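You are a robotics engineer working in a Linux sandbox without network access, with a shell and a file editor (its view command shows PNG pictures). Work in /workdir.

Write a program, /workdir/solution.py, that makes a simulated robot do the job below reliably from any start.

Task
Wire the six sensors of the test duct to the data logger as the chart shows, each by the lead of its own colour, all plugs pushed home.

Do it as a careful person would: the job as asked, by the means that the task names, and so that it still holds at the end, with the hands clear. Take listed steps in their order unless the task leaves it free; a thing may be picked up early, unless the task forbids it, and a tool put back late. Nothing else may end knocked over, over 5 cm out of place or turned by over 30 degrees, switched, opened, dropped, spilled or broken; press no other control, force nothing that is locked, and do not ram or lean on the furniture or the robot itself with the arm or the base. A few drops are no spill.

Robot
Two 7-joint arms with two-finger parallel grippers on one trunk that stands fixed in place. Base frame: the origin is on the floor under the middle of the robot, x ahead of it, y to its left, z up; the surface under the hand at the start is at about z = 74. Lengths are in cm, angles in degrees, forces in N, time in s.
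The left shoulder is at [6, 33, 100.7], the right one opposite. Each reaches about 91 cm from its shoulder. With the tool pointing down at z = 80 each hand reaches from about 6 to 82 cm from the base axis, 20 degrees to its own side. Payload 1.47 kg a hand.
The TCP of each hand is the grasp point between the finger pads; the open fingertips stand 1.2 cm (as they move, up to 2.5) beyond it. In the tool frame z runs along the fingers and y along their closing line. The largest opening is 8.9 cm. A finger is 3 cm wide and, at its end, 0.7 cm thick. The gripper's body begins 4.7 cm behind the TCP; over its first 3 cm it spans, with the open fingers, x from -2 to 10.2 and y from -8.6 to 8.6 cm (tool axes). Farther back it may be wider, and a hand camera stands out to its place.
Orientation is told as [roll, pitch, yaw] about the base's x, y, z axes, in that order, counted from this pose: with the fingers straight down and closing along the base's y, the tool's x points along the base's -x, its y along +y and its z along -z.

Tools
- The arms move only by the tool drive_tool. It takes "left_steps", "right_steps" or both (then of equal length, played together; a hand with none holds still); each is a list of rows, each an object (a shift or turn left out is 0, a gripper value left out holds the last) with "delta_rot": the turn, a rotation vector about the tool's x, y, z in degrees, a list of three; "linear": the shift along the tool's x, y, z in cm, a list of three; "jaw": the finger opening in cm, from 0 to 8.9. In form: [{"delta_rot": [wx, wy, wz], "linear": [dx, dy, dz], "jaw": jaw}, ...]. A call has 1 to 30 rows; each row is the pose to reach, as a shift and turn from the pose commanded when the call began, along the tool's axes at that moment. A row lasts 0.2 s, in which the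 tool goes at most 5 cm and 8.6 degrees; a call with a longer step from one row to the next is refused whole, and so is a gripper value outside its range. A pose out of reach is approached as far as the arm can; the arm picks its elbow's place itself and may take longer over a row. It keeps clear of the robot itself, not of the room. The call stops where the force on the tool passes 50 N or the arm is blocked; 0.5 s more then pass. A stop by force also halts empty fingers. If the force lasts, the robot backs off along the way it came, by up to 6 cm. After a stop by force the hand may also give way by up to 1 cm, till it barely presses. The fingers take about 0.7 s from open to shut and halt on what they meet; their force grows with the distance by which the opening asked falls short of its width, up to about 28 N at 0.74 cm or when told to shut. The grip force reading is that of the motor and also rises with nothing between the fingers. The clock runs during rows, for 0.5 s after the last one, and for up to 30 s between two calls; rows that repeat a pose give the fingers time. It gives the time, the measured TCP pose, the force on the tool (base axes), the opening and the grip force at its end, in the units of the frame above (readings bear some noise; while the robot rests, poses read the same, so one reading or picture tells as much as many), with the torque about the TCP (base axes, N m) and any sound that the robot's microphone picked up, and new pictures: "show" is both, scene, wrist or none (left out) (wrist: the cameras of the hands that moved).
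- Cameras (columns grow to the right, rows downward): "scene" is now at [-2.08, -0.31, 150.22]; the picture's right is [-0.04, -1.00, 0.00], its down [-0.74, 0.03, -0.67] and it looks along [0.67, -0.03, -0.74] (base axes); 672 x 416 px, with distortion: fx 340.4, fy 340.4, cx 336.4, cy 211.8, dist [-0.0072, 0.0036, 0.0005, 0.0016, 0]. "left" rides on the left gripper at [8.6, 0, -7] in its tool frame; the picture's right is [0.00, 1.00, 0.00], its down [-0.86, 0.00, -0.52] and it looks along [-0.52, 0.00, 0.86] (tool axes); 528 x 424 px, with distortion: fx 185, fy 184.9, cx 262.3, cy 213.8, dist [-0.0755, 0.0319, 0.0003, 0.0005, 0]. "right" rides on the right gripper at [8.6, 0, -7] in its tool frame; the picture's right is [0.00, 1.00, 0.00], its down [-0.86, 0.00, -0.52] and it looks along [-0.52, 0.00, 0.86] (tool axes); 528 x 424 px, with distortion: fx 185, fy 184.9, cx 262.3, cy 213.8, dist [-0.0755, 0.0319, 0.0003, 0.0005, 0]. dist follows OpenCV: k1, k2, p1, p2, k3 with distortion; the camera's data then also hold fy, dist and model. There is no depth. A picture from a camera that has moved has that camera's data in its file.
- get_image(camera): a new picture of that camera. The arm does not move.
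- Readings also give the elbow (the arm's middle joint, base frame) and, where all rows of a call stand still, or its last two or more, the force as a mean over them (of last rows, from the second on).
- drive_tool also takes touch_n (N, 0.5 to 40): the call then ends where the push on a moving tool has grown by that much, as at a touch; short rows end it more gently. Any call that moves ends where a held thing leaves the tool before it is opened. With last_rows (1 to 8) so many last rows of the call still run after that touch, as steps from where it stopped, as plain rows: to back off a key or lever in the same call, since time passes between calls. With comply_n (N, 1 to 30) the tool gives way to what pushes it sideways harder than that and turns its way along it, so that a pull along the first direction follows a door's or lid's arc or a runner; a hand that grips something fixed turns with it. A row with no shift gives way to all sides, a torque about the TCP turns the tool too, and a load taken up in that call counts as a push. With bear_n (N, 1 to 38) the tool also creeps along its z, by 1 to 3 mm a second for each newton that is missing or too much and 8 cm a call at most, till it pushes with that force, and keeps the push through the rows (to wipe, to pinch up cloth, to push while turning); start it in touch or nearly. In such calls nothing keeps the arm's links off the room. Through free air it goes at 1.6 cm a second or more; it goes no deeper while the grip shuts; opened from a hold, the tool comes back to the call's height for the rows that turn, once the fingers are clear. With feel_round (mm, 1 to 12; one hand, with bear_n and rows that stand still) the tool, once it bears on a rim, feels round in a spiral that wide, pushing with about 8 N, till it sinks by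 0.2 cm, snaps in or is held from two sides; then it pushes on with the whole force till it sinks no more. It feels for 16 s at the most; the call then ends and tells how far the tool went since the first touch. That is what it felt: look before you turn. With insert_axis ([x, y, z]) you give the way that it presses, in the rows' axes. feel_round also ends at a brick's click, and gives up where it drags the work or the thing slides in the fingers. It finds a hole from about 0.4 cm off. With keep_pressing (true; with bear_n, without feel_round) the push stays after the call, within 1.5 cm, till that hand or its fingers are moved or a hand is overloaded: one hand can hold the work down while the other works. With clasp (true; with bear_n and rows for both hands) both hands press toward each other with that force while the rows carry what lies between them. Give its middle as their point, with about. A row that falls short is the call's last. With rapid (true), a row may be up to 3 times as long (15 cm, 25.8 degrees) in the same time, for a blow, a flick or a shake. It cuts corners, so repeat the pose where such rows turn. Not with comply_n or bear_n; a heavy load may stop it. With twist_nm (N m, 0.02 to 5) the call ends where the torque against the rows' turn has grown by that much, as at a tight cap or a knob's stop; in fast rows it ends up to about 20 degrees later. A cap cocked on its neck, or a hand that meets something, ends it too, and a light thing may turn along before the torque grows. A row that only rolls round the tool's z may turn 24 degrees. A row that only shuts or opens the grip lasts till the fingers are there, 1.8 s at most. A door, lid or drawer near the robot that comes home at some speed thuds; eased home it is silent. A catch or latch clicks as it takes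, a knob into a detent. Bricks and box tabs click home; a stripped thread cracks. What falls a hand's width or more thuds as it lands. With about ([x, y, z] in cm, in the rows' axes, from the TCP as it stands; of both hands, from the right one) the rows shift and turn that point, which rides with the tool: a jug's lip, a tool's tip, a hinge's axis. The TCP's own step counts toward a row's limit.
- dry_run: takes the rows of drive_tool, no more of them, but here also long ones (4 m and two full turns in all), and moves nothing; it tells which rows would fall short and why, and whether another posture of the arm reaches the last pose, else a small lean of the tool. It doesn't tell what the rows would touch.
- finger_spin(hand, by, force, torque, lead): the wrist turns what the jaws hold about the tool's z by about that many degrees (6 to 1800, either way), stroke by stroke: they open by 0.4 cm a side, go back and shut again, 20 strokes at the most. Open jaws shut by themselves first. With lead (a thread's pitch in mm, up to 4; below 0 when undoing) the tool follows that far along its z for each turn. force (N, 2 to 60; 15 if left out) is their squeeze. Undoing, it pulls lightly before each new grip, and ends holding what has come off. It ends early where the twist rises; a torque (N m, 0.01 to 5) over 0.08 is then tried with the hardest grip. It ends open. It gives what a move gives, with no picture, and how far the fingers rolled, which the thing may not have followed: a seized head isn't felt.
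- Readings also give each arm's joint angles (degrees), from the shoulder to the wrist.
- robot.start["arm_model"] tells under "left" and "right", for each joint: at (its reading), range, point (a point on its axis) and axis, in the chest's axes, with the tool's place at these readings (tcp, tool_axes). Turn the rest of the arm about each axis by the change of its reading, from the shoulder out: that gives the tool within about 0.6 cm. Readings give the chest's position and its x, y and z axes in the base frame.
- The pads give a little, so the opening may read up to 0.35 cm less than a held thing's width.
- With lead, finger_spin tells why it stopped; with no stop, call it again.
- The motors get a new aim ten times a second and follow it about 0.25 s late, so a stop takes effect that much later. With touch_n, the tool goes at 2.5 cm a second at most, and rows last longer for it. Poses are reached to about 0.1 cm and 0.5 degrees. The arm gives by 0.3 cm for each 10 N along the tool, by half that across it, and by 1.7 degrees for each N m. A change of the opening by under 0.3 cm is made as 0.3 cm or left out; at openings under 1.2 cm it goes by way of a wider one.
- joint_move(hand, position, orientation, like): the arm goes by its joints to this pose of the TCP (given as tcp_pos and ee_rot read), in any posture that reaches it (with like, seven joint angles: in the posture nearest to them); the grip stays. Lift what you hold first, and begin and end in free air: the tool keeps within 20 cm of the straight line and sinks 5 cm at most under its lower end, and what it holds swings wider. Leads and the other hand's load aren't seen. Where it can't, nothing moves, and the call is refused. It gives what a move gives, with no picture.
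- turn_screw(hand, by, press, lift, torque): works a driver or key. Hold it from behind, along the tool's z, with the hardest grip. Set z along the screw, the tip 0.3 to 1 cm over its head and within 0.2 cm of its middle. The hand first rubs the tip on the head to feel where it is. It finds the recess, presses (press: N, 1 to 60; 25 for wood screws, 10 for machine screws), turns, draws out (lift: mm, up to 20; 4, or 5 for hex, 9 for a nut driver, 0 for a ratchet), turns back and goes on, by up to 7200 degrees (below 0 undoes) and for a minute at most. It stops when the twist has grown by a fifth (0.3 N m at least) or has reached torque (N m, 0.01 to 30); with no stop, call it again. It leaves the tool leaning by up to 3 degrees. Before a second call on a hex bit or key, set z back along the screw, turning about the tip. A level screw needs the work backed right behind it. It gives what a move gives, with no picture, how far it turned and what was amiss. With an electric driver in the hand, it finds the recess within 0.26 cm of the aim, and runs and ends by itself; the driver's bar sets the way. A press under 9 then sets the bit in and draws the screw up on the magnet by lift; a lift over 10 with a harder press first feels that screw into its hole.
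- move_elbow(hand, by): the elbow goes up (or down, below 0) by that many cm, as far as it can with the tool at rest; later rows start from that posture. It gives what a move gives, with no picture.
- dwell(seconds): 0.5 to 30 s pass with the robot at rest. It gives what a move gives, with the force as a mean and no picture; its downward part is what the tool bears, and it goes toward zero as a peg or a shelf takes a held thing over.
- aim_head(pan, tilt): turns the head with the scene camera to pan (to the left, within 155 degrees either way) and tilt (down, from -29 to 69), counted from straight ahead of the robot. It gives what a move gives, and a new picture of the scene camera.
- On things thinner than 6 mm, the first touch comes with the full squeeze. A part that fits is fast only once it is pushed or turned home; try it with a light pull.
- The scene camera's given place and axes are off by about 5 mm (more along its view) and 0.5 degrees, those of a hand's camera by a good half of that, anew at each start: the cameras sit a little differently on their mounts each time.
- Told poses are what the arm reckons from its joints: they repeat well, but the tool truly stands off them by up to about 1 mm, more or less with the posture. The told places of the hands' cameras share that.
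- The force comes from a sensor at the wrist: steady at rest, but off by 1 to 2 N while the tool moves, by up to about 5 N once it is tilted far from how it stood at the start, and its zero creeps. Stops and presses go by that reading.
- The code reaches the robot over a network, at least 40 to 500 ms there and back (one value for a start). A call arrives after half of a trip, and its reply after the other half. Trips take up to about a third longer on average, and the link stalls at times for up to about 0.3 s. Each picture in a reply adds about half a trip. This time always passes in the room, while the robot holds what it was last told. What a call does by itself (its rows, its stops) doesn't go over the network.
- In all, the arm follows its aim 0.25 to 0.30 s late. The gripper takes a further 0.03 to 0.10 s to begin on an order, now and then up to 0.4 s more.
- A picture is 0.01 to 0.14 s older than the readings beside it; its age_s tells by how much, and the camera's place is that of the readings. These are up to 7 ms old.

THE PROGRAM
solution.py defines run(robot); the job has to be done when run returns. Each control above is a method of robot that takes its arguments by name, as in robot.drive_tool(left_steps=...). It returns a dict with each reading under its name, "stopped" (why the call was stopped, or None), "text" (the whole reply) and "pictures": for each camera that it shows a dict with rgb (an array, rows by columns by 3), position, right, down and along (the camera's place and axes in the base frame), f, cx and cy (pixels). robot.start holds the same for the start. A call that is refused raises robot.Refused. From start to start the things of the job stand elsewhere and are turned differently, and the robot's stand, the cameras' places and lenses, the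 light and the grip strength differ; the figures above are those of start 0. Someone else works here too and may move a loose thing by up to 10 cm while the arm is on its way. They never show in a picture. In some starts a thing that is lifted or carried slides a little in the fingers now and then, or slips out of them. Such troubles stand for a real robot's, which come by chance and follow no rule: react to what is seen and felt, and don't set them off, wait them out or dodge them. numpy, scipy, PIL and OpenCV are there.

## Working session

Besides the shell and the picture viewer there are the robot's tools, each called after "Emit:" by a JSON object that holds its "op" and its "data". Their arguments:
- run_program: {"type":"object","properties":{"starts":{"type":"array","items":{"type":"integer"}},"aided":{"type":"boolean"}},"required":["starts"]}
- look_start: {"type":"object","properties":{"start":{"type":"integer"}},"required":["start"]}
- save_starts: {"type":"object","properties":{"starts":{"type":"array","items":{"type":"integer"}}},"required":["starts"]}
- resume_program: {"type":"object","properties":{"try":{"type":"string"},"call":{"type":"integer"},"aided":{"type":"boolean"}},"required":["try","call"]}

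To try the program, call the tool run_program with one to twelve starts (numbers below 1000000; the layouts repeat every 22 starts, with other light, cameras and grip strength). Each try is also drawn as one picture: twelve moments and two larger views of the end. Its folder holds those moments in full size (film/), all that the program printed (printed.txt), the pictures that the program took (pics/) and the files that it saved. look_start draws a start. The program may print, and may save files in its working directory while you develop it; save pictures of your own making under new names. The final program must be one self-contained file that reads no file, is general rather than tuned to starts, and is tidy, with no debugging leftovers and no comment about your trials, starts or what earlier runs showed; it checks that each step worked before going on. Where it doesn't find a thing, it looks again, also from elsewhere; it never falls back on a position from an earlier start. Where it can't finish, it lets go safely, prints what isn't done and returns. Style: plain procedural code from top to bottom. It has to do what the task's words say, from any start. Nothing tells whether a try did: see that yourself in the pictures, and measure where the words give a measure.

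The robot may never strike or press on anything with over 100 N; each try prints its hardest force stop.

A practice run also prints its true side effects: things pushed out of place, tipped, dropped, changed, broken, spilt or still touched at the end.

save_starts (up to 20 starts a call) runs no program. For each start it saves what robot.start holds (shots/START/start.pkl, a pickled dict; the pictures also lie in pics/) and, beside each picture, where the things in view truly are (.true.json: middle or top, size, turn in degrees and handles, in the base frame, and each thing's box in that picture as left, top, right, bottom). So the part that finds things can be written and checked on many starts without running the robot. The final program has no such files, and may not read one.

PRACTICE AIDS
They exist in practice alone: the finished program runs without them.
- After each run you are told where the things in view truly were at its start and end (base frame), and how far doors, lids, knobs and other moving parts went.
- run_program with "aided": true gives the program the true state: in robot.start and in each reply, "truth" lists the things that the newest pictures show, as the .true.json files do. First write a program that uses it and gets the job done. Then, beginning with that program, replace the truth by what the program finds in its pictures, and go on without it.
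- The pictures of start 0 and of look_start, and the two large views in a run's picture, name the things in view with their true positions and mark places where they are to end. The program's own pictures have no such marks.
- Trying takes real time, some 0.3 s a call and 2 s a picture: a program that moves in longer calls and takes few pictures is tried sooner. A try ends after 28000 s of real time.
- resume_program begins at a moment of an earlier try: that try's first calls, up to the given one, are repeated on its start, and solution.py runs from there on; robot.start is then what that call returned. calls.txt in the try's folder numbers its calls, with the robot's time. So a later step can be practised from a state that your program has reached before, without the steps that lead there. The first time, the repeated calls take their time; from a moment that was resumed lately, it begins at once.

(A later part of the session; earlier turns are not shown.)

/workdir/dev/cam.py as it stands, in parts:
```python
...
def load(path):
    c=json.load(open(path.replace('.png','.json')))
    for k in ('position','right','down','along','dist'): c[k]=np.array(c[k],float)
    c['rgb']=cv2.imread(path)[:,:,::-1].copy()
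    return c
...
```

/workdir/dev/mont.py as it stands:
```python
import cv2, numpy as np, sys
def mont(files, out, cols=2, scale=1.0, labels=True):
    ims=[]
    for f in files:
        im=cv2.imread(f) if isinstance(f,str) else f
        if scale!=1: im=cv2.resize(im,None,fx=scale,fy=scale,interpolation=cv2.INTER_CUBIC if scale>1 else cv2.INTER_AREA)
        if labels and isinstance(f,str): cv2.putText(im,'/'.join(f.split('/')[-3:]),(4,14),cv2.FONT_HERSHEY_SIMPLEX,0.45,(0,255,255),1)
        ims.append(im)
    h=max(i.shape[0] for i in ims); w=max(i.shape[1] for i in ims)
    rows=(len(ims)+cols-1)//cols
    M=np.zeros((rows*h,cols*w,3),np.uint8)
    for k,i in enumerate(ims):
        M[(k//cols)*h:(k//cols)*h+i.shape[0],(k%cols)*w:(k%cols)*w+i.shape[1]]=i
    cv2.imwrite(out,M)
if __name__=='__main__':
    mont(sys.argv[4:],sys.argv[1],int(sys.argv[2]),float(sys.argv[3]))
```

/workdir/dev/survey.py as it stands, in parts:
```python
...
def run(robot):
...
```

Emit:
{"op": "run_program", "data": {"starts": [14,11,4,17], "aided": true}}

```text
start 14: the program ran to its end; ended at 21 s after 9 calls; force stops 0; side effects: none; picture: runs/006_start14/film.png
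truly, at the start (base frame, cm): red lead middle [52.7, -10.8, 74.4]; red plug middle [55.6, 24.6, 74.7], turned -173.0 degrees; red plug middle [48.5, -46.1, 74.7], turned 0.0 degrees; yellow lead middle [66.2, -23.1, 74.4]; yellow plug middle [62.3, 12.8, 74.7], turned 178.0 degrees; yellow plug middle [69.3, -59.2, 74.7], turned 5.0 degrees; green lead middle [43.1, -8.1, 74.3]; green plug middle [42.2, 29.3, 74.7], turned -178.0 degrees; green plug middle [44.0, -45.5, 74.7], turned 1.0 degrees; blue lead middle [51.4, -15.9, 74.3]; blue plug middle [49.8, 18.4, 74.7], turned -19.0 degrees; blue plug middle [53.4, -51.1, 74.7], turned -177.0 degrees; white lead middle [49.0, -22.5, 74.3]; white plug middle [53.1, 12.0, 74.7], turned -25.0 degrees; white plug middle [49.8, -58.4, 74.7], turned 174.0 degrees; orange lead middle [62.9, -20.2, 74.3]
truly, at the end (base frame, cm): red lead middle [52.7, -10.8, 74.4]; red plug middle [55.6, 24.6, 74.7], turned -173.0 degrees; red plug middle [48.5, -46.1, 74.7], turned 0.0 degrees; yellow lead middle [66.2, -23.1, 74.4]; yellow plug middle [62.3, 12.8, 74.7], turned 178.0 degrees; yellow plug middle [69.3, -59.2, 74.7], turned 5.0 degrees; green lead middle [43.1, -8.1, 74.3]; green plug middle [42.2, 29.3, 74.7], turned -178.0 degrees; green plug middle [44.0, -45.5, 74.7], turned 1.0 degrees; blue lead middle [51.4, -15.9, 74.3]; blue plug middle [49.8, 18.4, 74.7], turned -19.0 degrees; blue plug middle [53.4, -51.1, 74.7], turned -177.0 degrees; white lead middle [49.0, -22.5, 74.3]; white plug middle [53.1, 12.0, 74.7], turned -25.0 degrees; white plug middle [49.8, -58.4, 74.7], turned 174.0 degrees; orange lead middle [62.9, -20.2, 74.3]
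8, -54.2, 74.7], [57.8, -54.2, 74.7]], 'top_z': 74.7}], 'pictures': {}}
left 0 {'stopped': None, 'text': 'every row is in reach', 'every row is in reach': '', 'truth': [{'name': 'red lead', 'centre': [52.7, -10.8, 74.4], 'corners': [[55.9, 21.8, 74.7], [55.9, 21.8, 74.7], [48.5, -43.3, 74.7], [48.5, -43.3, 74.7]], 'top_z': 74.7}, {'name': 'red plug', 'centre': [55.6, 24.6, 74.7], 'size': [1.5, 1.5, 4.0], 'yaw': -173.0, 'tilt': 90, 'foot_top_z': [73.7, 75.7]}, {'name': 'red plug', 'centre': [48.5, -46.1, 74.7], 'size': [1.5, 1.5, 4.0], 'yaw': 0.0, 'tilt': 90, 'foot_top_z': [73.7, 75.7]}, {'name': 'yellow lead', 'centre': [66.2, -23.1, 74.4], 'corners': [[69.1, -56.5, 74.7], [62.3, 10.1, 74.7], [62.3, 10.1, 74.7], [69.1, -56.5, 74.7]], 'top_z': 74.7}, {'name': 'yellow plug', 'centre': [62.3, 12.8, 74.7], 'size': [1.5, 1.5, 4.0], 'yaw': 178.0, 'tilt': 90, 'foot_top_z': [73.7, 75.7]}, {'name': 'yellow plug', 'centre': [69.3, -59.2, 74.7], 'size': [1.5, 1.5, 4.0], 'yaw': 5.0, 'tilt': 90, 'foot_top_z': [73.7, 75.7]}, {'name': 'green lead', 'centre': [43.1, -8.1, 74.3], 'corners': [[43.9, -42.7, 74.7], [42.3, 26.5, 74.7], [42.3, 26.5, 74.7], [43.9, -42.7, 74.7]], 'top_z': 74.7}, {'name': 'green plug', 'centre': [42.2, 29.3, 74.7], 'size': [1.5, 1.5, 4.0], 'yaw': -178.0, 'tilt': 90, 'foot_top_z': [74.0, 75.5]}, {'name': 'green plug', 'centre': [44.0, -45.5, 74.7], 'size': [1.5, 1.5, 4.0], 'yaw': 1.0, 'tilt': 90, 'foot_top_z': [74.0, 75.5]}, {'name': 'blue lead', 'centre': [51.4, -15.9, 74.3], 'corners': [[53.2, -48.3, 74.7], [48.9, 15.8, 74.7], [48.9, 15.8, 74.7], [53.2, -48.3, 74.7]], 'top_z': 74.7}, {'name': 'blue plug', 'centre': [49.8, 18.4, 74.7], 'size': [1.5, 1.5, 4.0], 'yaw': -19.0, 'tilt': 90, 'foot_top_z': [73.7, 75.7]}, {'name': 'blue plug', 'centre': [53.4, -51.1, 74.7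], 'size': [1.5, 1.5, 4.0], 'yaw': -177.0, 'tilt': 90, 'foot_top_z': [73.7, 75.7]}, {'name': 'white lead', 'centre': [49.0, -22.5, 74.3], 'corners': [[50.1, -55.7, 74.7], [52.0, 9.5, 74.7], [52.0, 9.5, 74.7], [50.1, -55.7, 74.7]], 'top_z': 74.7}, {'name': 'white plug', 'centre': [53.1, 12.0, 74.7], 'size': [1.5, 1.5, 4.0], 'yaw': -25.0, 'tilt': 90, 'foot_top_z': [73.7, 75.7]}, {'name': 'white plug', 'centre': [49.8, -58.4, 74.7], 'size': [1.5, 1.5, 4.0], 'yaw': 174.0, 'tilt': 90, 'foot_top_z': [73.7, 75.7]}, {'name': 'orange lead', 'centre': [62.9, -20.2, 74.3], 'corners': [[67.4, 13.8, 74.7], [67.4, 13.8, 74.7], [57.8, -54.2, 74.7], [57.8, -54.2, 74.7]], 'top_z': 74.7}], 'pictures': {}}

start 11: the program ran to its end; ended at 22 s after 9 calls; force stops 0; side effects: none; picture: runs/006_start11/film.png
truly, at the start (base frame, cm): red lead middle [50.9, -29.2, 74.3]; red plug middle [51.8, 6.6, 74.7], turned 177.0 degrees; red plug middle [51.2, -65.0, 74.7], turned 0.0 degrees; yellow lead middle [60.2, -18.6, 74.4]; yellow plug middle [56.9, 17.6, 74.7], turned 3.0 degrees; yellow plug middle [60.6, -54.8, 74.7], turned 174.0 degrees; green lead middle [34.9, -24.5, 74.3]; green plug middle [34.4, 12.9, 74.7], turned -179.0 degrees; green plug middle [35.5, -61.8, 74.7], turned 1.0 degrees; blue lead middle [52.1, -14.6, 74.4]; blue plug middle [49.3, 19.8, 74.7], turned 169.0 degrees; blue plug middle [54.7, -49.5, 74.7], turned 5.0 degrees; white lead middle [42.0, -9.1, 74.3]; white plug middle [41.6, 27.5, 74.7], turned 1.0 degrees; white plug middle [42.4, -45.6, 74.7], turned -179.0 degrees; orange lead middle [60.3, -19.1, 74.3]
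truly, at the end (base frame, cm): red lead middle [50.9, -29.2, 74.3]; red plug middle [51.8, 6.6, 74.7], turned 177.0 degrees; red plug middle [51.2, -65.0, 74.7], turned 0.0 degrees; yellow lead middle [60.2, -18.6, 74.4]; yellow plug middle [56.9, 17.6, 74.7], turned 3.0 degrees; yellow plug middle [60.6, -54.8, 74.7], turned 174.0 degrees; green lead middle [34.9, -24.5, 74.3]; green plug middle [34.4, 12.9, 74.7], turned -179.0 degrees; green plug middle [35.5, -61.8, 74.7], turned 1.0 degrees; blue lead middle [52.1, -14.6, 74.4]; blue plug middle [49.3, 19.8, 74.7], turned 169.0 degrees; blue plug middle [54.7, -49.5, 74.7], turned 5.0 degrees; white lead middle [42.0, -9.1, 74.3]; white plug middle [41.6, 27.5, 74.7], turned 1.0 degrees; white plug middle [42.4, -45.6, 74.7], turned -179.0 degrees; orange lead middle [60.3, -19.1, 74.3]
, [57.4, -52.5, 74.7], [57.4, -52.5, 74.7]], 'top_z': 74.7}], 'pictures': {}}
left 0 {'stopped': None, 'text': 'every row is in reach', 'every row is in reach': '', 'truth': [{'name': 'red lead', 'centre': [50.9, -29.2, 74.3], 'corners': [[51.2, -62.2, 74.7], [51.7, 3.8, 74.7], [51.7, 3.8, 74.7], [51.2, -62.2, 74.7]], 'top_z': 74.7}, {'name': 'red plug', 'centre': [51.8, 6.6, 74.7], 'size': [1.5, 1.5, 4.0], 'yaw': 177.0, 'tilt': 90, 'foot_top_z': [73.7, 75.7]}, {'name': 'red plug', 'centre': [51.2, -65.0, 74.7], 'size': [1.5, 1.5, 4.0], 'yaw': 0.0, 'tilt': 90, 'foot_top_z': [73.7, 75.7]}, {'name': 'yellow lead', 'centre': [60.2, -18.6, 74.4], 'corners': [[60.9, -52.0, 74.7], [57.0, 14.9, 74.7], [57.0, 14.9, 74.7], [60.9, -52.0, 74.7]], 'top_z': 74.7}, {'name': 'yellow plug', 'centre': [56.9, 17.6, 74.7], 'size': [1.5, 1.5, 4.0], 'yaw': 3.0, 'tilt': 90, 'foot_top_z': [73.7, 75.7]}, {'name': 'yellow plug', 'centre': [60.6, -54.8,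 74.7], 'size': [1.5, 1.5, 4.0], 'yaw': 174.0, 'tilt': 90, 'foot_top_z': [73.7, 75.7]}, {'name': 'green lead', 'centre': [34.9, -24.5, 74.3], 'corners': [[35.5, -59.1, 74.7], [34.4, 10.1, 74.7], [34.4, 10.1, 74.7], [35.5, -59.1, 74.7]], 'top_z': 74.7}, {'name': 'green plug', 'centre': [34.4, 12.9, 74.7], 'size': [1.5, 1.5, 4.0], 'yaw': -179.0, 'tilt': 90, 'foot_top_z': [74.0, 75.5]}, {'name': 'green plug', 'centre': [35.5, -61.8, 74.7], 'size': [1.5, 1.5, 4.0], 'yaw': 1.0, 'tilt': 90, 'foot_top_z': [74.0, 75.5]}, {'name': 'blue lead', 'centre': [52.1, -14.6, 74.4], 'corners': [[54.5, -46.8, 74.7], [48.8, 17.1, 74.7], [48.8, 17.1, 74.7], [54.5, -46.8, 74.7]], 'top_z': 74.8}, {'name': 'blue plug', 'centre': [49.3, 19.8, 74.7], 'size': [1.5, 1.5, 4.0], 'yaw': 169.0, 'tilt': 90, 'foot_top_z': [73.7, 75.7]}, {'name': 'blue plug', 'centre': [54.7, -49.5, 74.7], 'size': [1.5, 1.5, 4.0], 'yaw': 5.0, 'tilt': 90, 'foot_top_z': [73.7, 75.7]}, {'name': 'white lead', 'centre': [42.0, -9.1, 74.3], 'corners': [[42.4, -42.9, 74.7], [41.6, 24.7, 74.7], [41.6, 24.7, 74.7], [42.4, -42.9, 74.7]], 'top_z': 74.7}, {'name': 'white plug', 'centre': [41.6, 27.5, 74.7], 'size': [1.5, 1.5, 4.0], 'yaw': 1.0, 'tilt': 90, 'foot_top_z': [74.0, 75.5]}, {'name': 'white plug', 'centre': [42.4, -45.6, 74.7], 'size': [1.5, 1.5, 4.0], 'yaw': -179.0, 'tilt': 90, 'foot_top_z': [74.0, 75.5]}, {'name': 'orange lead', 'centre': [60.3, -19.1, 74.3], 'corners': [[61.8, 14.6, 74.7], [61.8, 14.6, 74.7], [57.4, -52.5, 74.7], [57.4, -52.5, 74.7]], 'top_z': 74.7}], 'pictures': {}}

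start 4: the program ran to its end; ended at 22 s after 9 calls; force stops 0; side effects: none; picture: runs/006_start4/film.png
truly, at the start (base frame, cm): red lead middle [50.4, 0.1, 74.3]; red plug middle [50.0, 35.9, 74.7], turned -175.0 degrees; red plug middle [50.4, -35.7, 74.7], turned 0.0 degrees; yellow lead middle [57.1, 9.0, 74.4]; yellow plug middle [52.8, 45.3, 74.7], turned -173.0 degrees; yellow plug middle [67.6, -25.0, 74.7], turned 38.0 degrees; green lead middle [47.1, -8.7, 74.5]; green plug middle [41.1, 27.6, 74.7], turned 7.0 degrees; green plug middle [50.5, -45.3, 74.7], turned -173.0 degrees; blue lead middle [53.5, -4.9, 74.3]; blue plug middle [48.9, 30.4, 74.7], turned 14.0 degrees; blue plug middle [54.2, -40.6, 74.7], turned -179.0 degrees; white lead middle [46.4, 5.0, 74.3]; white plug middle [46.2, 41.1, 74.7], turned 0.0 degrees; white plug middle [45.4, -30.9, 74.7], turned -174.0 degrees; orange lead middle [62.0, -0.4, 74.3]
truly, at the end (base frame, cm): red lead middle [50.4, 0.1, 74.3]; red plug middle [50.0, 35.9, 74.7], turned -175.0 degrees; red plug middle [50.4, -35.7, 74.7], turned 0.0 degrees; yellow lead middle [57.1, 9.0, 74.4]; yellow plug middle [52.8, 45.3, 74.7], turned -173.0 degrees; yellow plug middle [67.6, -25.0, 74.7], turned 38.0 degrees; green lead middle [47.1, -8.7, 74.5]; green plug middle [41.1, 27.6, 74.7], turned 7.0 degrees; green plug middle [50.5, -45.3, 74.7], turned -173.0 degrees; blue lead middle [53.5, -4.9, 74.3]; blue plug middle [48.9, 30.4, 74.7], turned 14.0 degrees; blue plug middle [54.2, -40.6, 74.7], turned -179.0 degrees; white lead middle [46.4, 5.0, 74.3]; white plug middle [46.2, 41.1, 74.7], turned 0.0 degrees; white plug middle [45.4, -30.9, 74.7], turned -174.0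 degrees; orange lead middle [62.0, -0.4, 74.3]
, [59.8, -35.0, 74.7], [59.8, -35.0, 74.7]], 'top_z': 74.7}], 'pictures': {}}
left 0 {'stopped': None, 'text': 'every row is in reach', 'every row is in reach': '', 'truth': [{'name': 'red lead', 'centre': [50.4, 0.1, 74.3], 'corners': [[50.4, -32.9, 74.7], [50.1, 33.1, 74.7], [50.1, 33.1, 74.7], [50.4, -32.9, 74.7]], 'top_z': 74.7}, {'name': 'red plug', 'centre': [50.0, 35.9, 74.7], 'size': [1.5, 1.5, 4.0], 'yaw': -175.0, 'tilt': 90, 'foot_top_z': [74.0, 75.5]}, {'name': 'red plug', 'centre': [50.4, -35.7, 74.7], 'size': [1.5, 1.5, 4.0], 'yaw': 0.0, 'tilt': 90, 'foot_top_z': [74.0, 75.5]}, {'name': 'yellow lead', 'centre': [57.1, 9.0, 74.4], 'corners': [[65.9, -22.8, 74.7], [53.1, 42.5, 74.7], [53.1, 42.5, 74.7], [65.9, -22.8, 74.7]], 'top_z': 74.7}, {'name': 'yellow plug', 'centre': [52.8, 45.3, 74.7], 'size': [1.5, 1.5, 4.0], 'yaw': -173.0, 'tilt': 90, 'foot_top_z': [73.7, 75.7]}, {'name': 'yellow plug', 'centre': [67.6, -25.0, 74.7], 'size': [1.5, 1.5, 4.0], 'yaw': 38.0, 'tilt': 90, 'foot_top_z': [73.7, 75.7]}, {'name': 'green lead', 'centre': [47.1, -8.7, 74.5], 'corners': [[50.2, -42.5, 74.7], [41.5, 24.9, 74.7], [41.5, 24.9, 74.7], [50.2, -42.5, 74.7]], 'top_z': 74.7}, {'name': 'green plug', 'centre': [41.1, 27.6, 74.7], 'size': [1.5, 1.5, 4.0], 'yaw': 7.0, 'tilt': 90, 'foot_top_z': [73.7, 75.7]}, {'name': 'green plug', 'centre': [50.5, -45.3, 74.7], 'size': [1.5, 1.5, 4.0], 'yaw': -173.0, 'tilt': 90, 'foot_top_z': [73.7, 75.7]}, {'name': 'blue lead', 'centre': [53.5, -4.9, 74.3], 'corners': [[54.1, -37.8, 74.7], [49.7, 27.8, 74.7], [49.7, 27.8, 74.7], [54.1, -37.8, 74.7]], 'top_z': 74.8}, {'name': 'blue plug', 'centre': [48.9, 30.4, 74.7], 'size': [1.5, 1.5, 4.0], 'yaw': 14.0, 'tilt': 89, 'foot_top_z': [73.7, 75.7]},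 {'name': 'blue plug', 'centre': [54.2, -40.6, 74.7], 'size': [1.5, 1.5, 4.0], 'yaw': -179.0, 'tilt': 90, 'foot_top_z': [73.7, 75.7]}, {'name': 'white lead', 'centre': [46.4, 5.0, 74.3], 'corners': [[46.3, 38.3, 74.7], [46.3, 38.3, 74.7], [45.2, -28.1, 74.7], [45.2, -28.1, 74.7]], 'top_z': 74.7}, {'name': 'white plug', 'centre': [46.2, 41.1, 74.7], 'size': [1.5, 1.5, 4.0], 'yaw': 0.0, 'tilt': 90, 'foot_top_z': [73.7, 75.7]}, {'name': 'white plug', 'centre': [45.4, -30.9, 74.7], 'size': [1.5, 1.5, 4.0], 'yaw': -174.0, 'tilt': 90, 'foot_top_z': [73.7, 75.7]}, {'name': 'orange lead', 'centre': [62.0, -0.4, 74.3], 'corners': [[64.2, 34.1, 74.7], [64.2, 34.1, 74.7], [59.8, -35.0, 74.7], [59.8, -35.0, 74.7]], 'top_z': 74.7}], 'pictures': {}}

start 17: the program ran to its end; ended at 22 s after 9 calls; force stops 0; side effects: none; picture: runs/006_start17/film.png
truly, at the start (base frame, cm): red lead middle [48.6, -26.8, 74.3]; red plug middle [55.8, 7.8, 74.7], turned 175.0 degrees; red plug middle [43.1, -62.0, 74.7], turned -11.0 degrees; yellow lead middle [51.8, -2.2, 74.4]; yellow plug middle [53.3, 33.0, 74.7], turned 4.0 degrees; yellow plug middle [49.7, -36.1, 74.7], turned 146.0 degrees; green lead middle [31.4, -11.9, 74.3]; green plug middle [31.1, 25.4, 74.7], turned -179.0 degrees; green plug middle [31.7, -49.3, 74.7], turned 0.0 degrees; blue lead middle [39.9, -3.3, 74.4]; blue plug middle [32.3, 31.3, 74.7], turned 9.0 degrees; blue plug middle [42.3, -38.3, 74.7], turned 173.0 degrees; white lead middle [40.2, -18.5, 74.3]; white plug middle [38.4, 17.4, 74.7], turned -158.0 degrees; white plug middle [38.6, -54.8, 74.7], turned 0.0 degrees; orange lead middle [53.8, -2.7, 74.5]
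truly, at the end (base frame, cm): red lead middle [48.6, -26.8, 74.3]; red plug middle [55.8, 7.8, 74.7], turned 175.0 degrees; red plug middle [43.1, -62.0, 74.7], turned -11.0 degrees; yellow lead middle [51.8, -2.2, 74.4]; yellow plug middle [53.3, 33.0, 74.7], turned 4.0 degrees; yellow plug middle [49.7, -36.1, 74.7], turned 146.0 degrees; green lead middle [31.4, -11.9, 74.3]; green plug middle [31.1, 25.4, 74.7], turned -179.0 degrees; green plug middle [31.7, -49.3, 74.7], turned 0.0 degrees; blue lead middle [39.9, -3.3, 74.4]; blue plug middle [32.3, 31.3, 74.7], turned 9.0 degrees; blue plug middle [42.3, -38.3, 74.7], turned 173.0 degrees; white lead middle [40.2, -18.5, 74.3]; white plug middle [38.4, 17.4, 74.7], turned -158.0 degrees; white plug middle [38.6, -54.8, 74.7], turned 0.0 degrees; orange lead middle [53.8, -2.7, 74.5]
], [48.8, 30.6, 74.7], [57.2, -36.6, 74.7]], 'top_z': 75.1}], 'pictures': {}}
left 0 {'stopped': None, 'text': 'every row is in reach', 'every row is in reach': '', 'truth': [{'name': 'red lead', 'centre': [48.6, -26.8, 74.3], 'corners': [[55.6, 5.1, 74.7], [55.6, 5.1, 74.7], [43.6, -59.2, 74.7], [43.6, -59.2, 74.7]], 'top_z': 74.7}, {'name': 'red plug', 'centre': [55.8, 7.8, 74.7], 'size': [1.5, 1.5, 4.0], 'yaw': 175.0, 'tilt': 90, 'foot_top_z': [73.7, 75.7]}, {'name': 'red plug', 'centre': [43.1, -62.0, 74.7], 'size': [1.5, 1.5, 4.0], 'yaw': -11.0, 'tilt': 90, 'foot_top_z': [73.7, 75.7]}, {'name': 'yellow lead', 'centre': [51.8, -2.2, 74.4], 'corners': [[51.3, -33.9, 74.7], [53.5, 30.2, 74.7], [53.5, 30.2, 74.7], [51.3, -33.9, 74.7]], 'top_z': 74.7}, {'name': 'yellow plug', 'centre': [53.3, 33.0, 74.7], 'size': [1.5, 1.5, 4.0], 'yaw': 4.0, 'tilt': 90, 'foot_top_z': [73.7, 75.7]}, {'name': 'yellow plug', 'centre': [49.7, -36.1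, 74.7], 'size': [1.5, 1.5, 4.0], 'yaw': 146.0, 'tilt': 90, 'foot_top_z': [73.7, 75.7]}, {'name': 'green lead', 'centre': [31.4, -11.9, 74.3], 'corners': [[31.7, -46.5, 74.7], [31.1, 22.7, 74.7], [31.1, 22.7, 74.7], [31.7, -46.5, 74.7]], 'top_z': 74.7}, {'name': 'green plug', 'centre': [31.1, 25.4, 74.7], 'size': [1.5, 1.5, 4.0], 'yaw': -179.0, 'tilt': 90, 'foot_top_z': [74.0, 75.5]}, {'name': 'green plug', 'centre': [31.7, -49.3, 74.7], 'size': [1.5, 1.5, 4.0], 'yaw': 0.0, 'tilt': 90, 'foot_top_z': [74.0, 75.5]}, {'name': 'blue lead', 'centre': [39.9, -3.3, 74.4], 'corners': [[42.7, -35.6, 74.7], [32.7, 28.5, 74.7], [32.7, 28.5, 74.7], [42.7, -35.6, 74.7]], 'top_z': 74.8}, {'name': 'blue plug', 'centre': [32.3, 31.3, 74.7], 'size': [1.5, 1.5, 4.0], 'yaw': 9.0, 'tilt': 90, 'foot_top_z': [73.7, 75.7]}, {'name': 'blue plug', 'centre': [42.3, -38.3, 74.7], 'size': [1.5, 1.5, 4.0], 'yaw': 173.0, 'tilt': 90, 'foot_top_z': [73.7, 75.7]}, {'name': 'white lead', 'centre': [40.2, -18.5, 74.3], 'corners': [[39.5, 14.8, 74.7], [39.5, 14.8, 74.7], [38.6, -52.0, 74.7], [38.6, -52.0, 74.7]], 'top_z': 74.7}, {'name': 'white plug', 'centre': [38.4, 17.4, 74.7], 'size': [1.5, 1.5, 4.0], 'yaw': -158.0, 'tilt': 90, 'foot_top_z': [73.7, 75.7]}, {'name': 'white plug', 'centre': [38.6, -54.8, 74.7], 'size': [1.5, 1.5, 4.0], 'yaw': 0.0, 'tilt': 90, 'foot_top_z': [73.7, 75.7]}, {'name': 'orange lead', 'centre': [53.8, -2.7, 74.5], 'corners': [[57.2, -36.6, 74.7], [48.8, 30.6, 74.7], [48.8, 30.6, 74.7], [57.2, -36.6, 74.7]], 'top_z': 75.1}], 'pictures': {}}
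```

```bash
cd /workdir; ls runs runs/006*/; cat runs/006*/printed.txt | cut -c1-900
```

```text
runs:
003_start0
004_start0
005_start0
006_start11
006_start14
006_start17
006_start4

runs/006_start11/:
calls.txt
film
film.png
kept_000.pkl
kept_001.pkl
kept_002.pkl
kept_003.pkl
kept_004.pkl
kept_005.pkl
kept_006.pkl
kept_007.pkl
kept_008.pkl
kept_009.pkl
kept_010.pkl
kept_011.pkl
kept_012.pkl
pics
printed.txt
solution.py

runs/006_start14/:
calls.txt
film
film.png
kept_000.pkl
kept_001.pkl
kept_002.pkl
kept_003.pkl
kept_004.pkl
kept_005.pkl
kept_006.pkl
kept_007.pkl
kept_008.pkl
kept_009.pkl
kept_010.pkl
kept_011.pkl
kept_012.pkl
pics
printed.txt
solution.py

runs/006_start17/:
calls.txt
film
film.png
kept_000.pkl
kept_001.pkl
kept_002.pkl
kept_003.pkl
kept_004.pkl
kept_005.pkl
kept_006.pkl
kept_007.pkl
kept_008.pkl
kept_009.pkl
kept_010.pkl
kept_011.pkl
kept_012.pkl
pics
printed.txt
solution.py

runs/006_start4/:
calls.txt
film
film.png
kept_000.pkl
kept_001.pkl
kept_002.pkl
kept_003.pkl
kept_004.pkl
kept_005.pkl
kept_006.pkl
kept_007.pkl
kept_008.pkl
kept_009.pkl
kept_010.pkl
kept_011.pkl
kept_012.pkl
pics
printed.txt
solution.py
    3.5 l 34.00 52.00 106.00 60 0 0 err 0.07 -0.07 -0.05 0.4 F [-0.4, -0.1, -0.4] w 8.88 j [12, -35, -34, 127, -19, 83, -135] 
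    3.5 r 34.00 -52.00 106.00 -60 0 0 err -0.04 -0.02 0.06 0.3 F [0.2, -0.1, 0.0] w 8.88 j [36, -48, -47, 125, -33, 93, -120] 
  [pic 0 scene]
rough [ 64.15 -15.3   74.    -0.5 ] 0.78
    7.3 l 46.36 8.86 98.00 90 0 0 err 0.08 -0.17 -0.04 0.2 F [0.3, -0.3, -0.2] w 0.56 j [27, 0, 4, 115, 0, 66, -59] 
    7.3 r 45.89 -45.14 98.00 -90 0 0 err -0.01 -0.03 -0.02 0.2 F [0.2, -0.1, 0.0] w 0.52 j [47, -21, -58, 125, -19, 68, -91] 
  [pic 1 left]
  [pic 2 right]
    10.6 l 52.28 -0.50 91.00 12 0 -25 err 0.01 -0.08 0.01 0.2 F [-0.2, -0.1, -0.1] w 0.56 j [31, 14, 11, 114, -35, 41, -103] 
    10.6 r 51.96 -37.19 91.00 -12 0 -25 err -0.09 0.03 -0.02 0.3 F [-0.1, 0.0, 0.2] w 0.52 j [60, -22, -66, 144, -50, 28, -135] 
  [pic 3 left]
  [pic 4 right]
    13.6 l 55.28 -0.52 88.00 54 0 -10 err -0.06 -0.01 -0.06 0.2 F [0.0, -0.2, -0.4] w 0.56 j [31, 29, 9, 92, -16, 60, -79] 
    13.6 r 54.96 -37.22 88.00 -56 0 -10 err -0.03 0.01 0.00 0.1 F [0.2, 0.1, 0.2] w 0.52 j [62, 16, -67, 126, 10, 41, -134] 
  [pic 5 left]
  [pic 6 right]
    16.0 l 58.24 -4.55 85.50 12 0 -10 err -0.01 -0.01 0.02 0.3 F [-0.4, -0.2, -0.2] w 0.56 j [25, 37, 16, 88, -22, 53, -118] 
    16.0 r 57.99 -33.25 85.50 -12 0 -10 err 0.06 -0.00 -0.01 0.2 F [-0.2, -0.3, 0.0] w 0.52 j [37, 15, -37, 124, 12, 34, -176] 
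  [pic 7 left]
  [pic 8 right]
    17.6 l 57.32 4.46 85.50 24 0 -12 err -0.06 -0.04 -0.03 0.2 F [-0.5, -0.1, -0.1] w 0.56 j [20, 26, 13, 105, -22, 45, -109] 
    17.6 r 56.91 -42.24 85.50 -26 0 -12 err -0.04 0.04 0.02 0.2 F [0.4, 0.3, 0.2] w 0.52 j [31, 14, -41, 127, 11, 31, -172] 
  [pic 9 left]
  [pic 10 right]
calibrated [ 65.4  -15.21  73.95  -0.43] [-0.2   0.01 -0.34  0.02 -0.12  0.13] [9, 5, 7, 5] 0.52
calibrated [ 6.547e+01 -1.510e+01  7.386e+01  6.000e-02] [ 0.27 -0.   -0.04 -0.28 -0.12 -0.36] [7, 4, 7, 4] 0.45
    21.3 l 44.36 8.87 98.00 10 0 0 err -0.03 0.01 -0.01 0.1 F [-0.2, -0.1, -0.2] w 8.88 j [12, -4, 20, 119, 1, 65, -140] 
    21.3 r 66.00 -32.32 103.00 -10 0 -30 err 0.02 0.06 0.03 0.2 F [0.1, 0.1, 0.3] w 8.84 j [40, 5, -39, 113, -5, 34, -164] 
  [pic 11 left]
  [pic 12 right]
right 0 {'stopped': None, 'text': 'every row is in reach', 'every row is in reach': '', 'truth': [{'name': 'red lead', 'centre': [50.9, -29.2, 74.3], 'corners': [[51.2, -62.2, 74.7], [51.7, 3.8, 74.7], [51.7, 3.8, 74.7], [51.2, -62.2, 74.7]], 'top_z': 74.7}, {'name': 'red plug', 'centre': [51.8, 6.6, 74.7], 'size': [1.5, 1.5, 4.0], 'yaw': 177.0, 'tilt': 90, 'foot_top_z': [73.7, 75.7]}, {'name': 'red plug', 'centre': [51.2, -65.0, 74.7], 'size': [1.5, 1.5, 4.0], 'yaw': 0.0, 'tilt': 90, 'foot_top_z': [73.7, 75.7]}, {'name': 'yellow lead', 'centre': [60.2, -18.6, 74.4], 'corners': [[60.9, -52.0, 74.7], [57.0, 14.9, 74.7], [57.0, 14.9, 74.7], [60.9, -52.0, 74.7]], 'top_z': 74.7}, {'name': 'yellow plug', 'centre': [56.9, 17.6, 74.7], 'size': [1.5, 1.5, 4.0], 'yaw': 3.0, 'tilt': 90, 'foot_top_z': [73.7, 75.7]}, {'name': 'yellow plug', 'centre': [60.6, -54.8, 74.7], 'size': [1.5, 1.5, 4.0], 'ya
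left 0 {'stopped': None, 'text': 'every row is in reach', 'every row is in reach': '', 'truth': [{'name': 'red lead', 'centre': [50.9, -29.2, 74.3], 'corners': [[51.2, -62.2, 74.7], [51.7, 3.8, 74.7], [51.7, 3.8, 74.7], [51.2, -62.2, 74.7]], 'top_z': 74.7}, {'name': 'red plug', 'centre': [51.8, 6.6, 74.7], 'size': [1.5, 1.5, 4.0], 'yaw': 177.0, 'tilt': 90, 'foot_top_z': [73.7, 75.7]}, {'name': 'red plug', 'centre': [51.2, -65.0, 74.7], 'size': [1.5, 1.5, 4.0], 'yaw': 0.0, 'tilt': 90, 'foot_top_z': [73.7, 75.7]}, {'name': 'yellow lead', 'centre': [60.2, -18.6, 74.4], 'corners': [[60.9, -52.0, 74.7], [57.0, 14.9, 74.7], [57.0, 14.9, 74.7], [60.9, -52.0, 74.7]], 'top_z': 74.7}, {'name': 'yellow plug', 'centre': [56.9, 17.6, 74.7], 'size': [1.5, 1.5, 4.0], 'yaw': 3.0, 'tilt': 90, 'foot_top_z': [73.7, 75.7]}, {'name': 'yellow plug', 'centre': [60.6, -54.8, 74.7], 'size': [1.5, 1.5, 4.0], 'yaw
    2.6 l 34.00 52.00 106.00 60 0 0 err -0.09 0.11 0.04 0.1 F [0.1, -0.1, 0.1] w 8.88 j [10, -34, -33, 127, -18, 83, -136] 
    2.6 r 34.00 -52.00 106.00 -60 0 0 err 0.04 -0.02 0.06 0.2 F [0.1, 0.4, -0.1] w 8.88 j [43, -54, -48, 124, -37, 97, -115] 
  [pic 0 scene]
rough [ 69.75 -14.3   74.    -0.5 ] 0.75
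    7.0 l 51.96 9.86 98.00 90 0 0 err 0.01 0.15 0.11 0.2 F [-0.2, 0.0, 0.0] w 0.4 j [26, 8, 1, 105, 0, 67, -64] 
    7.0 r 51.49 -44.14 98.00 -90 0 0 err 0.03 0.01 0.03 0.2 F [0.0, 0.3, 0.0] w 0.53 j [80, -20, -85, 114, -22, 69, -87] 
  [pic 1 left]
  [pic 2 right]
    10.0 l 57.88 0.50 91.00 12 0 -25 err -0.01 0.04 0.04 0.2 F [-0.3, 0.0, 0.0] w 0.4 j [30, 20, 8, 106, -33, 41, -109] 
    10.0 r 57.56 -36.19 91.00 -12 0 -25 err 0.04 0.12 0.02 0.3 F [0.4, 1.2, -0.2] w 0.53 j [90, -29, -90, 132, -62, 36, -126] 
  [pic 3 left]
  [pic 4 right]
    12.7 l 60.88 0.48 88.00 54 0 -10 err 0.02 -0.01 -0.04 0.3 F [-0.2, 0.1, 0.0] w 0.4 j [30, 38, 6, 79, -15, 64, -85] 
    12.7 r 60.56 -36.22 88.00 -56 0 -10 err 0.03 0.03 0.04 0.3 F [-0.1, 0.7, 0.2] w 0.53 j [122, -34, -114, 110, -48, 59, -94] 
  [pic 5 left]
  [pic 6 right]
    14.6 l 63.84 -3.55 85.50 12 0 -10 err 0.02 0.05 0.02 0.2 F [-0.1, -0.1, 0.1] w 0.4 j [25, 45, 14, 74, -20, 57, -124] 
    14.6 r 63.59 -32.25 85.50 -12 0 -10 err 0.06 0.09 0.01 0.4 F [-0.3, 0.4, 0.0] w 0.53 j [124, -46, -111, 107, -57, 56, -131] 
  [pic 7 left]
  [pic 8 right]
    16.9 l 62.92 5.46 85.50 24 0 -12 err 0.03 -0.08 0.03 0.1 F [-0.1, 0.1, -0.1] w 0.4 j [22, 33, 8, 93, -19, 49, -115] 
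    16.9 r 62.51 -41.24 85.50 -26 0 -12 err 0.05 0.01 0.03 0.2 F [0.5, 0.6, -0.4] w 0.53 j [115, -42, -112, 110, -57, 52, -126] 
  [pic 9 left]
  [pic 10 right]
calibrated [ 70.36 -15.47  74.1   -0.29] [-0.14 -0.03 -0.36  0.57  0.35  0.37] [9, 5, 7, 4] 0.87
calibrated [ 70.58 -15.22  73.9   -0.41] [ 0.04 -0.17  0.41 -0.67  0.16  0.35] [8, 3, 6, 4] 1.28
    21.2 l 49.96 9.87 98.00 10 0 0 err -0.00 -0.01 0.00 0.1 F [-0.1, -0.1, -0.1] w 8.85 j [12, 5, 16, 109, -2, 66, -142] 
    21.2 r 71.60 -31.32 103.00 -10 0 -30 err -0.00 -0.00 0.04 0.3 F [0.4, 1.4, -0.2] w 8.88 j [125, -37, -105, 95, -58, 54, -134] 
  [pic 11 left]
  [pic 12 right]
right 0 {'stopped': None, 'text': 'every row is in reach', 'every row is in reach': '', 'truth': [{'name': 'red lead', 'centre': [52.7, -10.8, 74.4], 'corners': [[55.9, 21.8, 74.7], [55.9, 21.8, 74.7], [48.5, -43.3, 74.7], [48.5, -43.3, 74.7]], 'top_z': 74.7}, {'name': 'red plug', 'centre': [55.6, 24.6, 74.7], 'size': [1.5, 1.5, 4.0], 'yaw': -173.0, 'tilt': 90, 'foot_top_z': [73.7, 75.7]}, {'name': 'red plug', 'centre': [48.5, -46.1, 74.7], 'size': [1.5, 1.5, 4.0], 'yaw': 0.0, 'tilt': 90, 'foot_top_z': [73.7, 75.7]}, {'name': 'yellow lead', 'centre': [66.2, -23.1, 74.4], 'corners': [[69.1, -56.5, 74.7], [62.3, 10.1, 74.7], [62.3, 10.1, 74.7], [69.1, -56.5, 74.7]], 'top_z': 74.7}, {'name': 'yellow plug', 'centre': [62.3, 12.8, 74.7], 'size': [1.5, 1.5, 4.0], 'yaw': 178.0, 'tilt': 90, 'foot_top_z': [73.7, 75.7]}, {'name': 'yellow plug', 'centre': [69.3, -59.2, 74.7], 'size': [1.5, 1.5, 4.0
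left 0 {'stopped': None, 'text': 'every row is in reach', 'every row is in reach': '', 'truth': [{'name': 'red lead', 'centre': [52.7, -10.8, 74.4], 'corners': [[55.9, 21.8, 74.7], [55.9, 21.8, 74.7], [48.5, -43.3, 74.7], [48.5, -43.3, 74.7]], 'top_z': 74.7}, {'name': 'red plug', 'centre': [55.6, 24.6, 74.7], 'size': [1.5, 1.5, 4.0], 'yaw': -173.0, 'tilt': 90, 'foot_top_z': [73.7, 75.7]}, {'name': 'red plug', 'centre': [48.5, -46.1, 74.7], 'size': [1.5, 1.5, 4.0], 'yaw': 0.0, 'tilt': 90, 'foot_top_z': [73.7, 75.7]}, {'name': 'yellow lead', 'centre': [66.2, -23.1, 74.4], 'corners': [[69.1, -56.5, 74.7], [62.3, 10.1, 74.7], [62.3, 10.1, 74.7], [69.1, -56.5, 74.7]], 'top_z': 74.7}, {'name': 'yellow plug', 'centre': [62.3, 12.8, 74.7], 'size': [1.5, 1.5, 4.0], 'yaw': 178.0, 'tilt': 90, 'foot_top_z': [73.7, 75.7]}, {'name': 'yellow plug', 'centre': [69.3, -59.2, 74.7], 'size': [1.5, 1.5, 4.0]
    3.3 l 34.00 52.00 106.00 60 0 0 err 0.03 -0.05 -0.04 0.1 F [0.0, 0.0, -0.1] w 8.89 j [30, -44, -44, 126, -29, 89, -124] 
    3.3 r 34.00 -52.00 106.00 -60 0 0 err 0.03 0.07 -0.01 0.0 F [-0.1, -0.2, -0.1] w 8.89 j [26, -42, -42, 126, -27, 88, -127] 
  [pic 0 scene]
rough [59.35 -9.1  74.    1.5 ] 0.85
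    6.8 l 40.73 14.42 98.00 92 0 0 err -0.02 -0.14 -0.03 0.2 F [-0.4, 0.6, -0.2] w 0.53 j [42, -15, -12, 130, -4, 65, -57] 
    6.8 r 42.14 -39.56 98.00 -88 0 0 err -0.01 0.06 0.00 0.1 F [-0.1, -0.1, -0.2] w 0.56 j [29, -25, -34, 135, -15, 67, -89] 
  [pic 1 left]
  [pic 2 right]
    10.9 l 46.97 5.28 91.00 14 0 -25 err 0.03 -0.00 -0.01 0.3 F [-0.3, 0.1, -0.1] w 0.53 j [46, 1, -7, 132, -34, 37, -101] 
    10.9 r 47.93 -31.41 91.00 -10 0 -25 err 0.07 -0.01 -0.01 0.2 F [-0.2, 0.0, 0.4] w 0.56 j [38, -21, -37, 152, -43, 25, -134] 
  [pic 3 left]
  [pic 4 right]
    13.1 l 49.97 5.36 88.00 56 0 -10 err -0.02 -0.03 0.03 0.3 F [0.4, 0.1, 0.0] w 0.53 j [46, 16, -11, 113, -8, 53, -83] 
    13.1 r 50.93 -31.33 88.00 -54 0 -10 err 0.02 0.01 -0.04 0.1 F [0.1, 0.0, -0.1] w 0.56 j [41, 0, -36, 134, -13, 42, -112] 
  [pic 5 left]
  [pic 6 right]
    15.5 l 53.07 1.44 85.50 14 0 -10 err 0.01 0.03 0.06 0.1 F [-0.1, 0.3, -0.2] w 0.53 j [39, 21, -3, 110, -10, 42, -124] 
    15.5 r 53.82 -27.25 85.50 -10 0 -10 err 0.05 0.01 0.01 0.4 F [-0.1, -0.2, 0.1] w 0.56 j [38, 7, -30, 133, 0, 31, -161] 
  [pic 7 left]
  [pic 8 right]
    17.1 l 51.84 10.41 85.50 26 0 -12 err -0.04 -0.00 0.01 0.3 F [0.0, 0.1, -0.1] w 0.53 j [37, 12, -8, 124, -14, 38, -114] 
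    17.1 r 53.06 -36.27 85.50 -24 0 -12 err -0.01 -0.02 -0.01 0.1 F [0.0, 0.1, 0.3] w 0.56 j [32, 4, -35, 137, -4, 28, -156] 
  [pic 9 left]
  [pic 10 right]
calibrated [ 60.48 -10.06  73.92  -0.24] [ 0.06  0.09  0.57  0.23 -0.01  0.05] [9, 5, 7, 4] 0.58
calibrated [ 60.42 -10.02  74.05   0.3 ] [-0.19  0.35 -0.26 -0.01 -0.2  -0.28] [7, 3, 7, 4] 0.46
    20.9 l 38.73 14.37 98.00 12 0 0 err -0.01 -0.03 0.03 0.2 F [-0.4, 0.1, -0.5] w 8.89 j [39, -19, -9, 134, -3, 65, -136] 
    20.9 r 61.79 -26.04 103.00 -8 0 -30 err 0.04 0.04 0.00 0.3 F [-0.3, -0.1, 0.5] w 8.89 j [43, -3, -33, 120, -18, 35, -150] 
  [pic 11 left]
  [pic 12 right]
right 0 {'stopped': None, 'text': 'every row is in reach', 'every row is in reach': '', 'truth': [{'name': 'red lead', 'centre': [48.6, -26.8, 74.3], 'corners': [[55.6, 5.1, 74.7], [55.6, 5.1, 74.7], [43.6, -59.2, 74.7], [43.6, -59.2, 74.7]], 'top_z': 74.7}, {'name': 'red plug', 'centre': [55.8, 7.8, 74.7], 'size': [1.5, 1.5, 4.0], 'yaw': 175.0, 'tilt': 90, 'foot_top_z': [73.7, 75.7]}, {'name': 'red plug', 'centre': [43.1, -62.0, 74.7], 'size': [1.5, 1.5, 4.0], 'yaw': -11.0, 'tilt': 90, 'foot_top_z': [73.7, 75.7]}, {'name': 'yellow lead', 'centre': [51.8, -2.2, 74.4], 'corners': [[51.3, -33.9, 74.7], [53.5, 30.2, 74.7], [53.5, 30.2, 74.7], [51.3, -33.9, 74.7]], 'top_z': 74.7}, {'name': 'yellow plug', 'centre': [53.3, 33.0, 74.7], 'size': [1.5, 1.5, 4.0], 'yaw': 4.0, 'tilt': 90, 'foot_top_z': [73.7, 75.7]}, {'name': 'yellow plug', 'centre': [49.7, -36.1, 74.7], 'size': [1.5, 1.5, 4.0], 'y
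left 0 {'stopped': None, 'text': 'every row is in reach', 'every row is in reach': '', 'truth': [{'name': 'red lead', 'centre': [48.6, -26.8, 74.3], 'corners': [[55.6, 5.1, 74.7], [55.6, 5.1, 74.7], [43.6, -59.2, 74.7], [43.6, -59.2, 74.7]], 'top_z': 74.7}, {'name': 'red plug', 'centre': [55.8, 7.8, 74.7], 'size': [1.5, 1.5, 4.0], 'yaw': 175.0, 'tilt': 90, 'foot_top_z': [73.7, 75.7]}, {'name': 'red plug', 'centre': [43.1, -62.0, 74.7], 'size': [1.5, 1.5, 4.0], 'yaw': -11.0, 'tilt': 90, 'foot_top_z': [73.7, 75.7]}, {'name': 'yellow lead', 'centre': [51.8, -2.2, 74.4], 'corners': [[51.3, -33.9, 74.7], [53.5, 30.2, 74.7], [53.5, 30.2, 74.7], [51.3, -33.9, 74.7]], 'top_z': 74.7}, {'name': 'yellow plug', 'centre': [53.3, 33.0, 74.7], 'size': [1.5, 1.5, 4.0], 'yaw': 4.0, 'tilt': 90, 'foot_top_z': [73.7, 75.7]}, {'name': 'yellow plug', 'centre': [49.7, -36.1, 74.7], 'size': [1.5, 1.5, 4.0], 'ya
    3.5 l 34.00 52.00 106.00 60 0 0 err -0.05 0.03 -0.01 0.2 F [0.1, -0.1, 0.0] w 8.88 j [46, -58, -49, 124, -40, 99, -113] 
    3.5 r 34.00 -52.00 106.00 -60 0 0 err 0.08 0.10 0.02 0.2 F [-0.1, -0.3, 0.0] w 8.88 j [13, -35, -34, 127, -19, 84, -134] 
  [pic 0 scene]
rough [70.35  6.3  74.    0.5 ] 0.86
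    7.4 l 52.14 30.14 98.00 90 0 0 err 0.01 0.05 0.02 0.1 F [0.0, -0.3, -0.2] w 0.4 j [87, -12, -79, 117, -13, 66, -76] 
    7.4 r 52.61 -23.86 98.00 -90 0 0 err 0.01 -0.15 0.05 0.1 F [0.1, 0.1, 0.0] w 0.52 j [24, 0, -14, 114, 0, 65, -80] 
  [pic 1 left]
  [pic 2 right]
    10.6 l 58.22 20.89 91.00 12 0 -25 err 0.04 0.01 0.07 0.2 F [0.0, -0.1, 0.3] w 0.4 j [122, -19, -104, 126, -55, 38, -112] 
    10.6 r 58.54 -15.80 91.00 -12 0 -25 err -0.04 -0.15 0.03 0.2 F [0.1, -0.1, 0.5] w 0.52 j [27, 8, -7, 125, -27, 28, -126] 
  [pic 3 left]
  [pic 4 right]
    12.8 l 61.22 20.92 88.00 56 0 -10 err 0.01 -0.03 0.00 0.2 F [0.5, -0.3, 0.1] w 0.4 j [147, -35, -122, 103, -44, 63, -82] 
    12.8 r 61.54 -15.78 88.00 -54 0 -10 err -0.04 -0.08 0.05 0.2 F [0.0, -0.2, -0.2] w 0.52 j [26, 24, -7, 101, -9, 53, -100] 
  [pic 5 left]
  [pic 6 right]
    15.8 l 64.26 16.95 85.50 12 0 -10 err -0.01 0.04 0.00 0.3 F [0.1, 0.1, -0.1] w 0.4 j [148, -45, -118, 99, -54, 59, -118] 
    15.8 r 64.51 -11.75 85.50 -12 0 -10 err -0.04 -0.03 0.08 0.3 F [-0.1, -0.1, 0.5] w 0.52 j [20, 30, 1, 98, -9, 44, -141] 
  [pic 7 left]
  [pic 8 right]
    17.3 l 63.18 25.94 85.50 26 0 -12 err -0.06 0.03 0.04 0.3 F [-0.3, -0.5, 0.0] w 0.4 j [136, -39, -118, 108, -53, 53, -112] 
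    17.3 r 63.59 -20.76 85.50 -24 0 -12 err -0.02 0.02 0.06 0.2 F [0.3, -0.1, 0.5] w 0.52 j [17, 24, -4, 108, -10, 39, -134] 
  [pic 9 left]
  [pic 10 right]
calibrated [ 7.049e+01  5.050e+00  7.396e+01 -5.000e-02] [ 0.06  0.4   0.19 -0.01  0.15  0.17] [9, 5, 7, 4] 0.46
calibrated [70.44  4.81 74.15  0.  ] [-0.02 -0.   -0.14 -0.32  0.11 -0.06] [8, 3, 6, 4] 0.47
    21.0 l 50.14 30.12 98.00 10 0 0 err -0.00 0.05 0.02 0.4 F [-0.2, 0.3, 0.0] w 8.88 j [90, -32, -74, 120, -32, 73, -140] 
    21.0 r 72.50 -10.68 103.00 -10 0 -30 err -0.01 -0.03 0.01 0.2 F [0.0, -0.1, 0.4] w 8.88 j [25, 26, -3, 82, -18, 48, -139] 
  [pic 11 left]
  [pic 12 right]
right 0 {'stopped': None, 'text': 'every row is in reach', 'every row is in reach': '', 'truth': [{'name': 'red lead', 'centre': [50.4, 0.1, 74.3], 'corners': [[50.4, -32.9, 74.7], [50.1, 33.1, 74.7], [50.1, 33.1, 74.7], [50.4, -32.9, 74.7]], 'top_z': 74.7}, {'name': 'red plug', 'centre': [50.0, 35.9, 74.7], 'size': [1.5, 1.5, 4.0], 'yaw': -175.0, 'tilt': 90, 'foot_top_z': [74.0, 75.5]}, {'name': 'red plug', 'centre': [50.4, -35.7, 74.7], 'size': [1.5, 1.5, 4.0], 'yaw': 0.0, 'tilt': 90, 'foot_top_z': [74.0, 75.5]}, {'name': 'yellow lead', 'centre': [57.1, 9.0, 74.4], 'corners': [[65.9, -22.8, 74.7], [53.1, 42.5, 74.7], [53.1, 42.5, 74.7], [65.9, -22.8, 74.7]], 'top_z': 74.7}, {'name': 'yellow plug', 'centre': [52.8, 45.3, 74.7], 'size': [1.5, 1.5, 4.0], 'yaw': -173.0, 'tilt': 90, 'foot_top_z': [73.7, 75.7]}, {'name': 'yellow plug', 'centre': [67.6, -25.0, 74.7], 'size': [1.5, 1.5, 4.0], 
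left 0 {'stopped': None, 'text': 'every row is in reach', 'every row is in reach': '', 'truth': [{'name': 'red lead', 'centre': [50.4, 0.1, 74.3], 'corners': [[50.4, -32.9, 74.7], [50.1, 33.1, 74.7], [50.1, 33.1, 74.7], [50.4, -32.9, 74.7]], 'top_z': 74.7}, {'name': 'red plug', 'centre': [50.0, 35.9, 74.7], 'size': [1.5, 1.5, 4.0], 'yaw': -175.0, 'tilt': 90, 'foot_top_z': [74.0, 75.5]}, {'name': 'red plug', 'centre': [50.4, -35.7, 74.7], 'size': [1.5, 1.5, 4.0], 'yaw': 0.0, 'tilt': 90, 'foot_top_z': [74.0, 75.5]}, {'name': 'yellow lead', 'centre': [57.1, 9.0, 74.4], 'corners': [[65.9, -22.8, 74.7], [53.1, 42.5, 74.7], [53.1, 42.5, 74.7], [65.9, -22.8, 74.7]], 'top_z': 74.7}, {'name': 'yellow plug', 'centre': [52.8, 45.3, 74.7], 'size': [1.5, 1.5, 4.0], 'yaw': -173.0, 'tilt': 90, 'foot_top_z': [73.7, 75.7]}, {'name': 'yellow plug', 'centre': [67.6, -25.0, 74.7], 'size': [1.5, 1.5, 4.0], '
```

```bash
cd /workdir; cat > dev/kept.py <<'E'
import pickle,glob,sys,cv2,numpy as np
sys.path.insert(0,'/workdir/dev'); sys.path.insert(0,'/workdir')
from mont import mont
def K(run,n): return pickle.load(open(glob.glob(f'/workdir/runs/{run}*/kept_{n:03d}.pkl')[0] if not run.startswith('/') else f'{run}/kept_{n:03d}.pkl','rb'))
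def bgr(k): return k['picture']['rgb'][:,:,::-1].copy()
E
python3 - <<'E'
import sys; sys.path.insert(0,'/workdir/dev')
from kept import *
mont([bgr(K('006_start'+s,n)) for s,n in [('14',1),('14',2),('14',12),('4',2),('17',11),('17',12)]],'/tmp/a.png',3,1.1)
k=K('006_start17',11)
cv2.imwrite('/tmp/b.png',cv2.resize((255*(bgr(k)[235:400,110:420]/255)**.6).astype('uint8'),None,fx=4,fy=4,interpolation=cv2.INTER_CUBIC))
E
```

```text
(no output)
```

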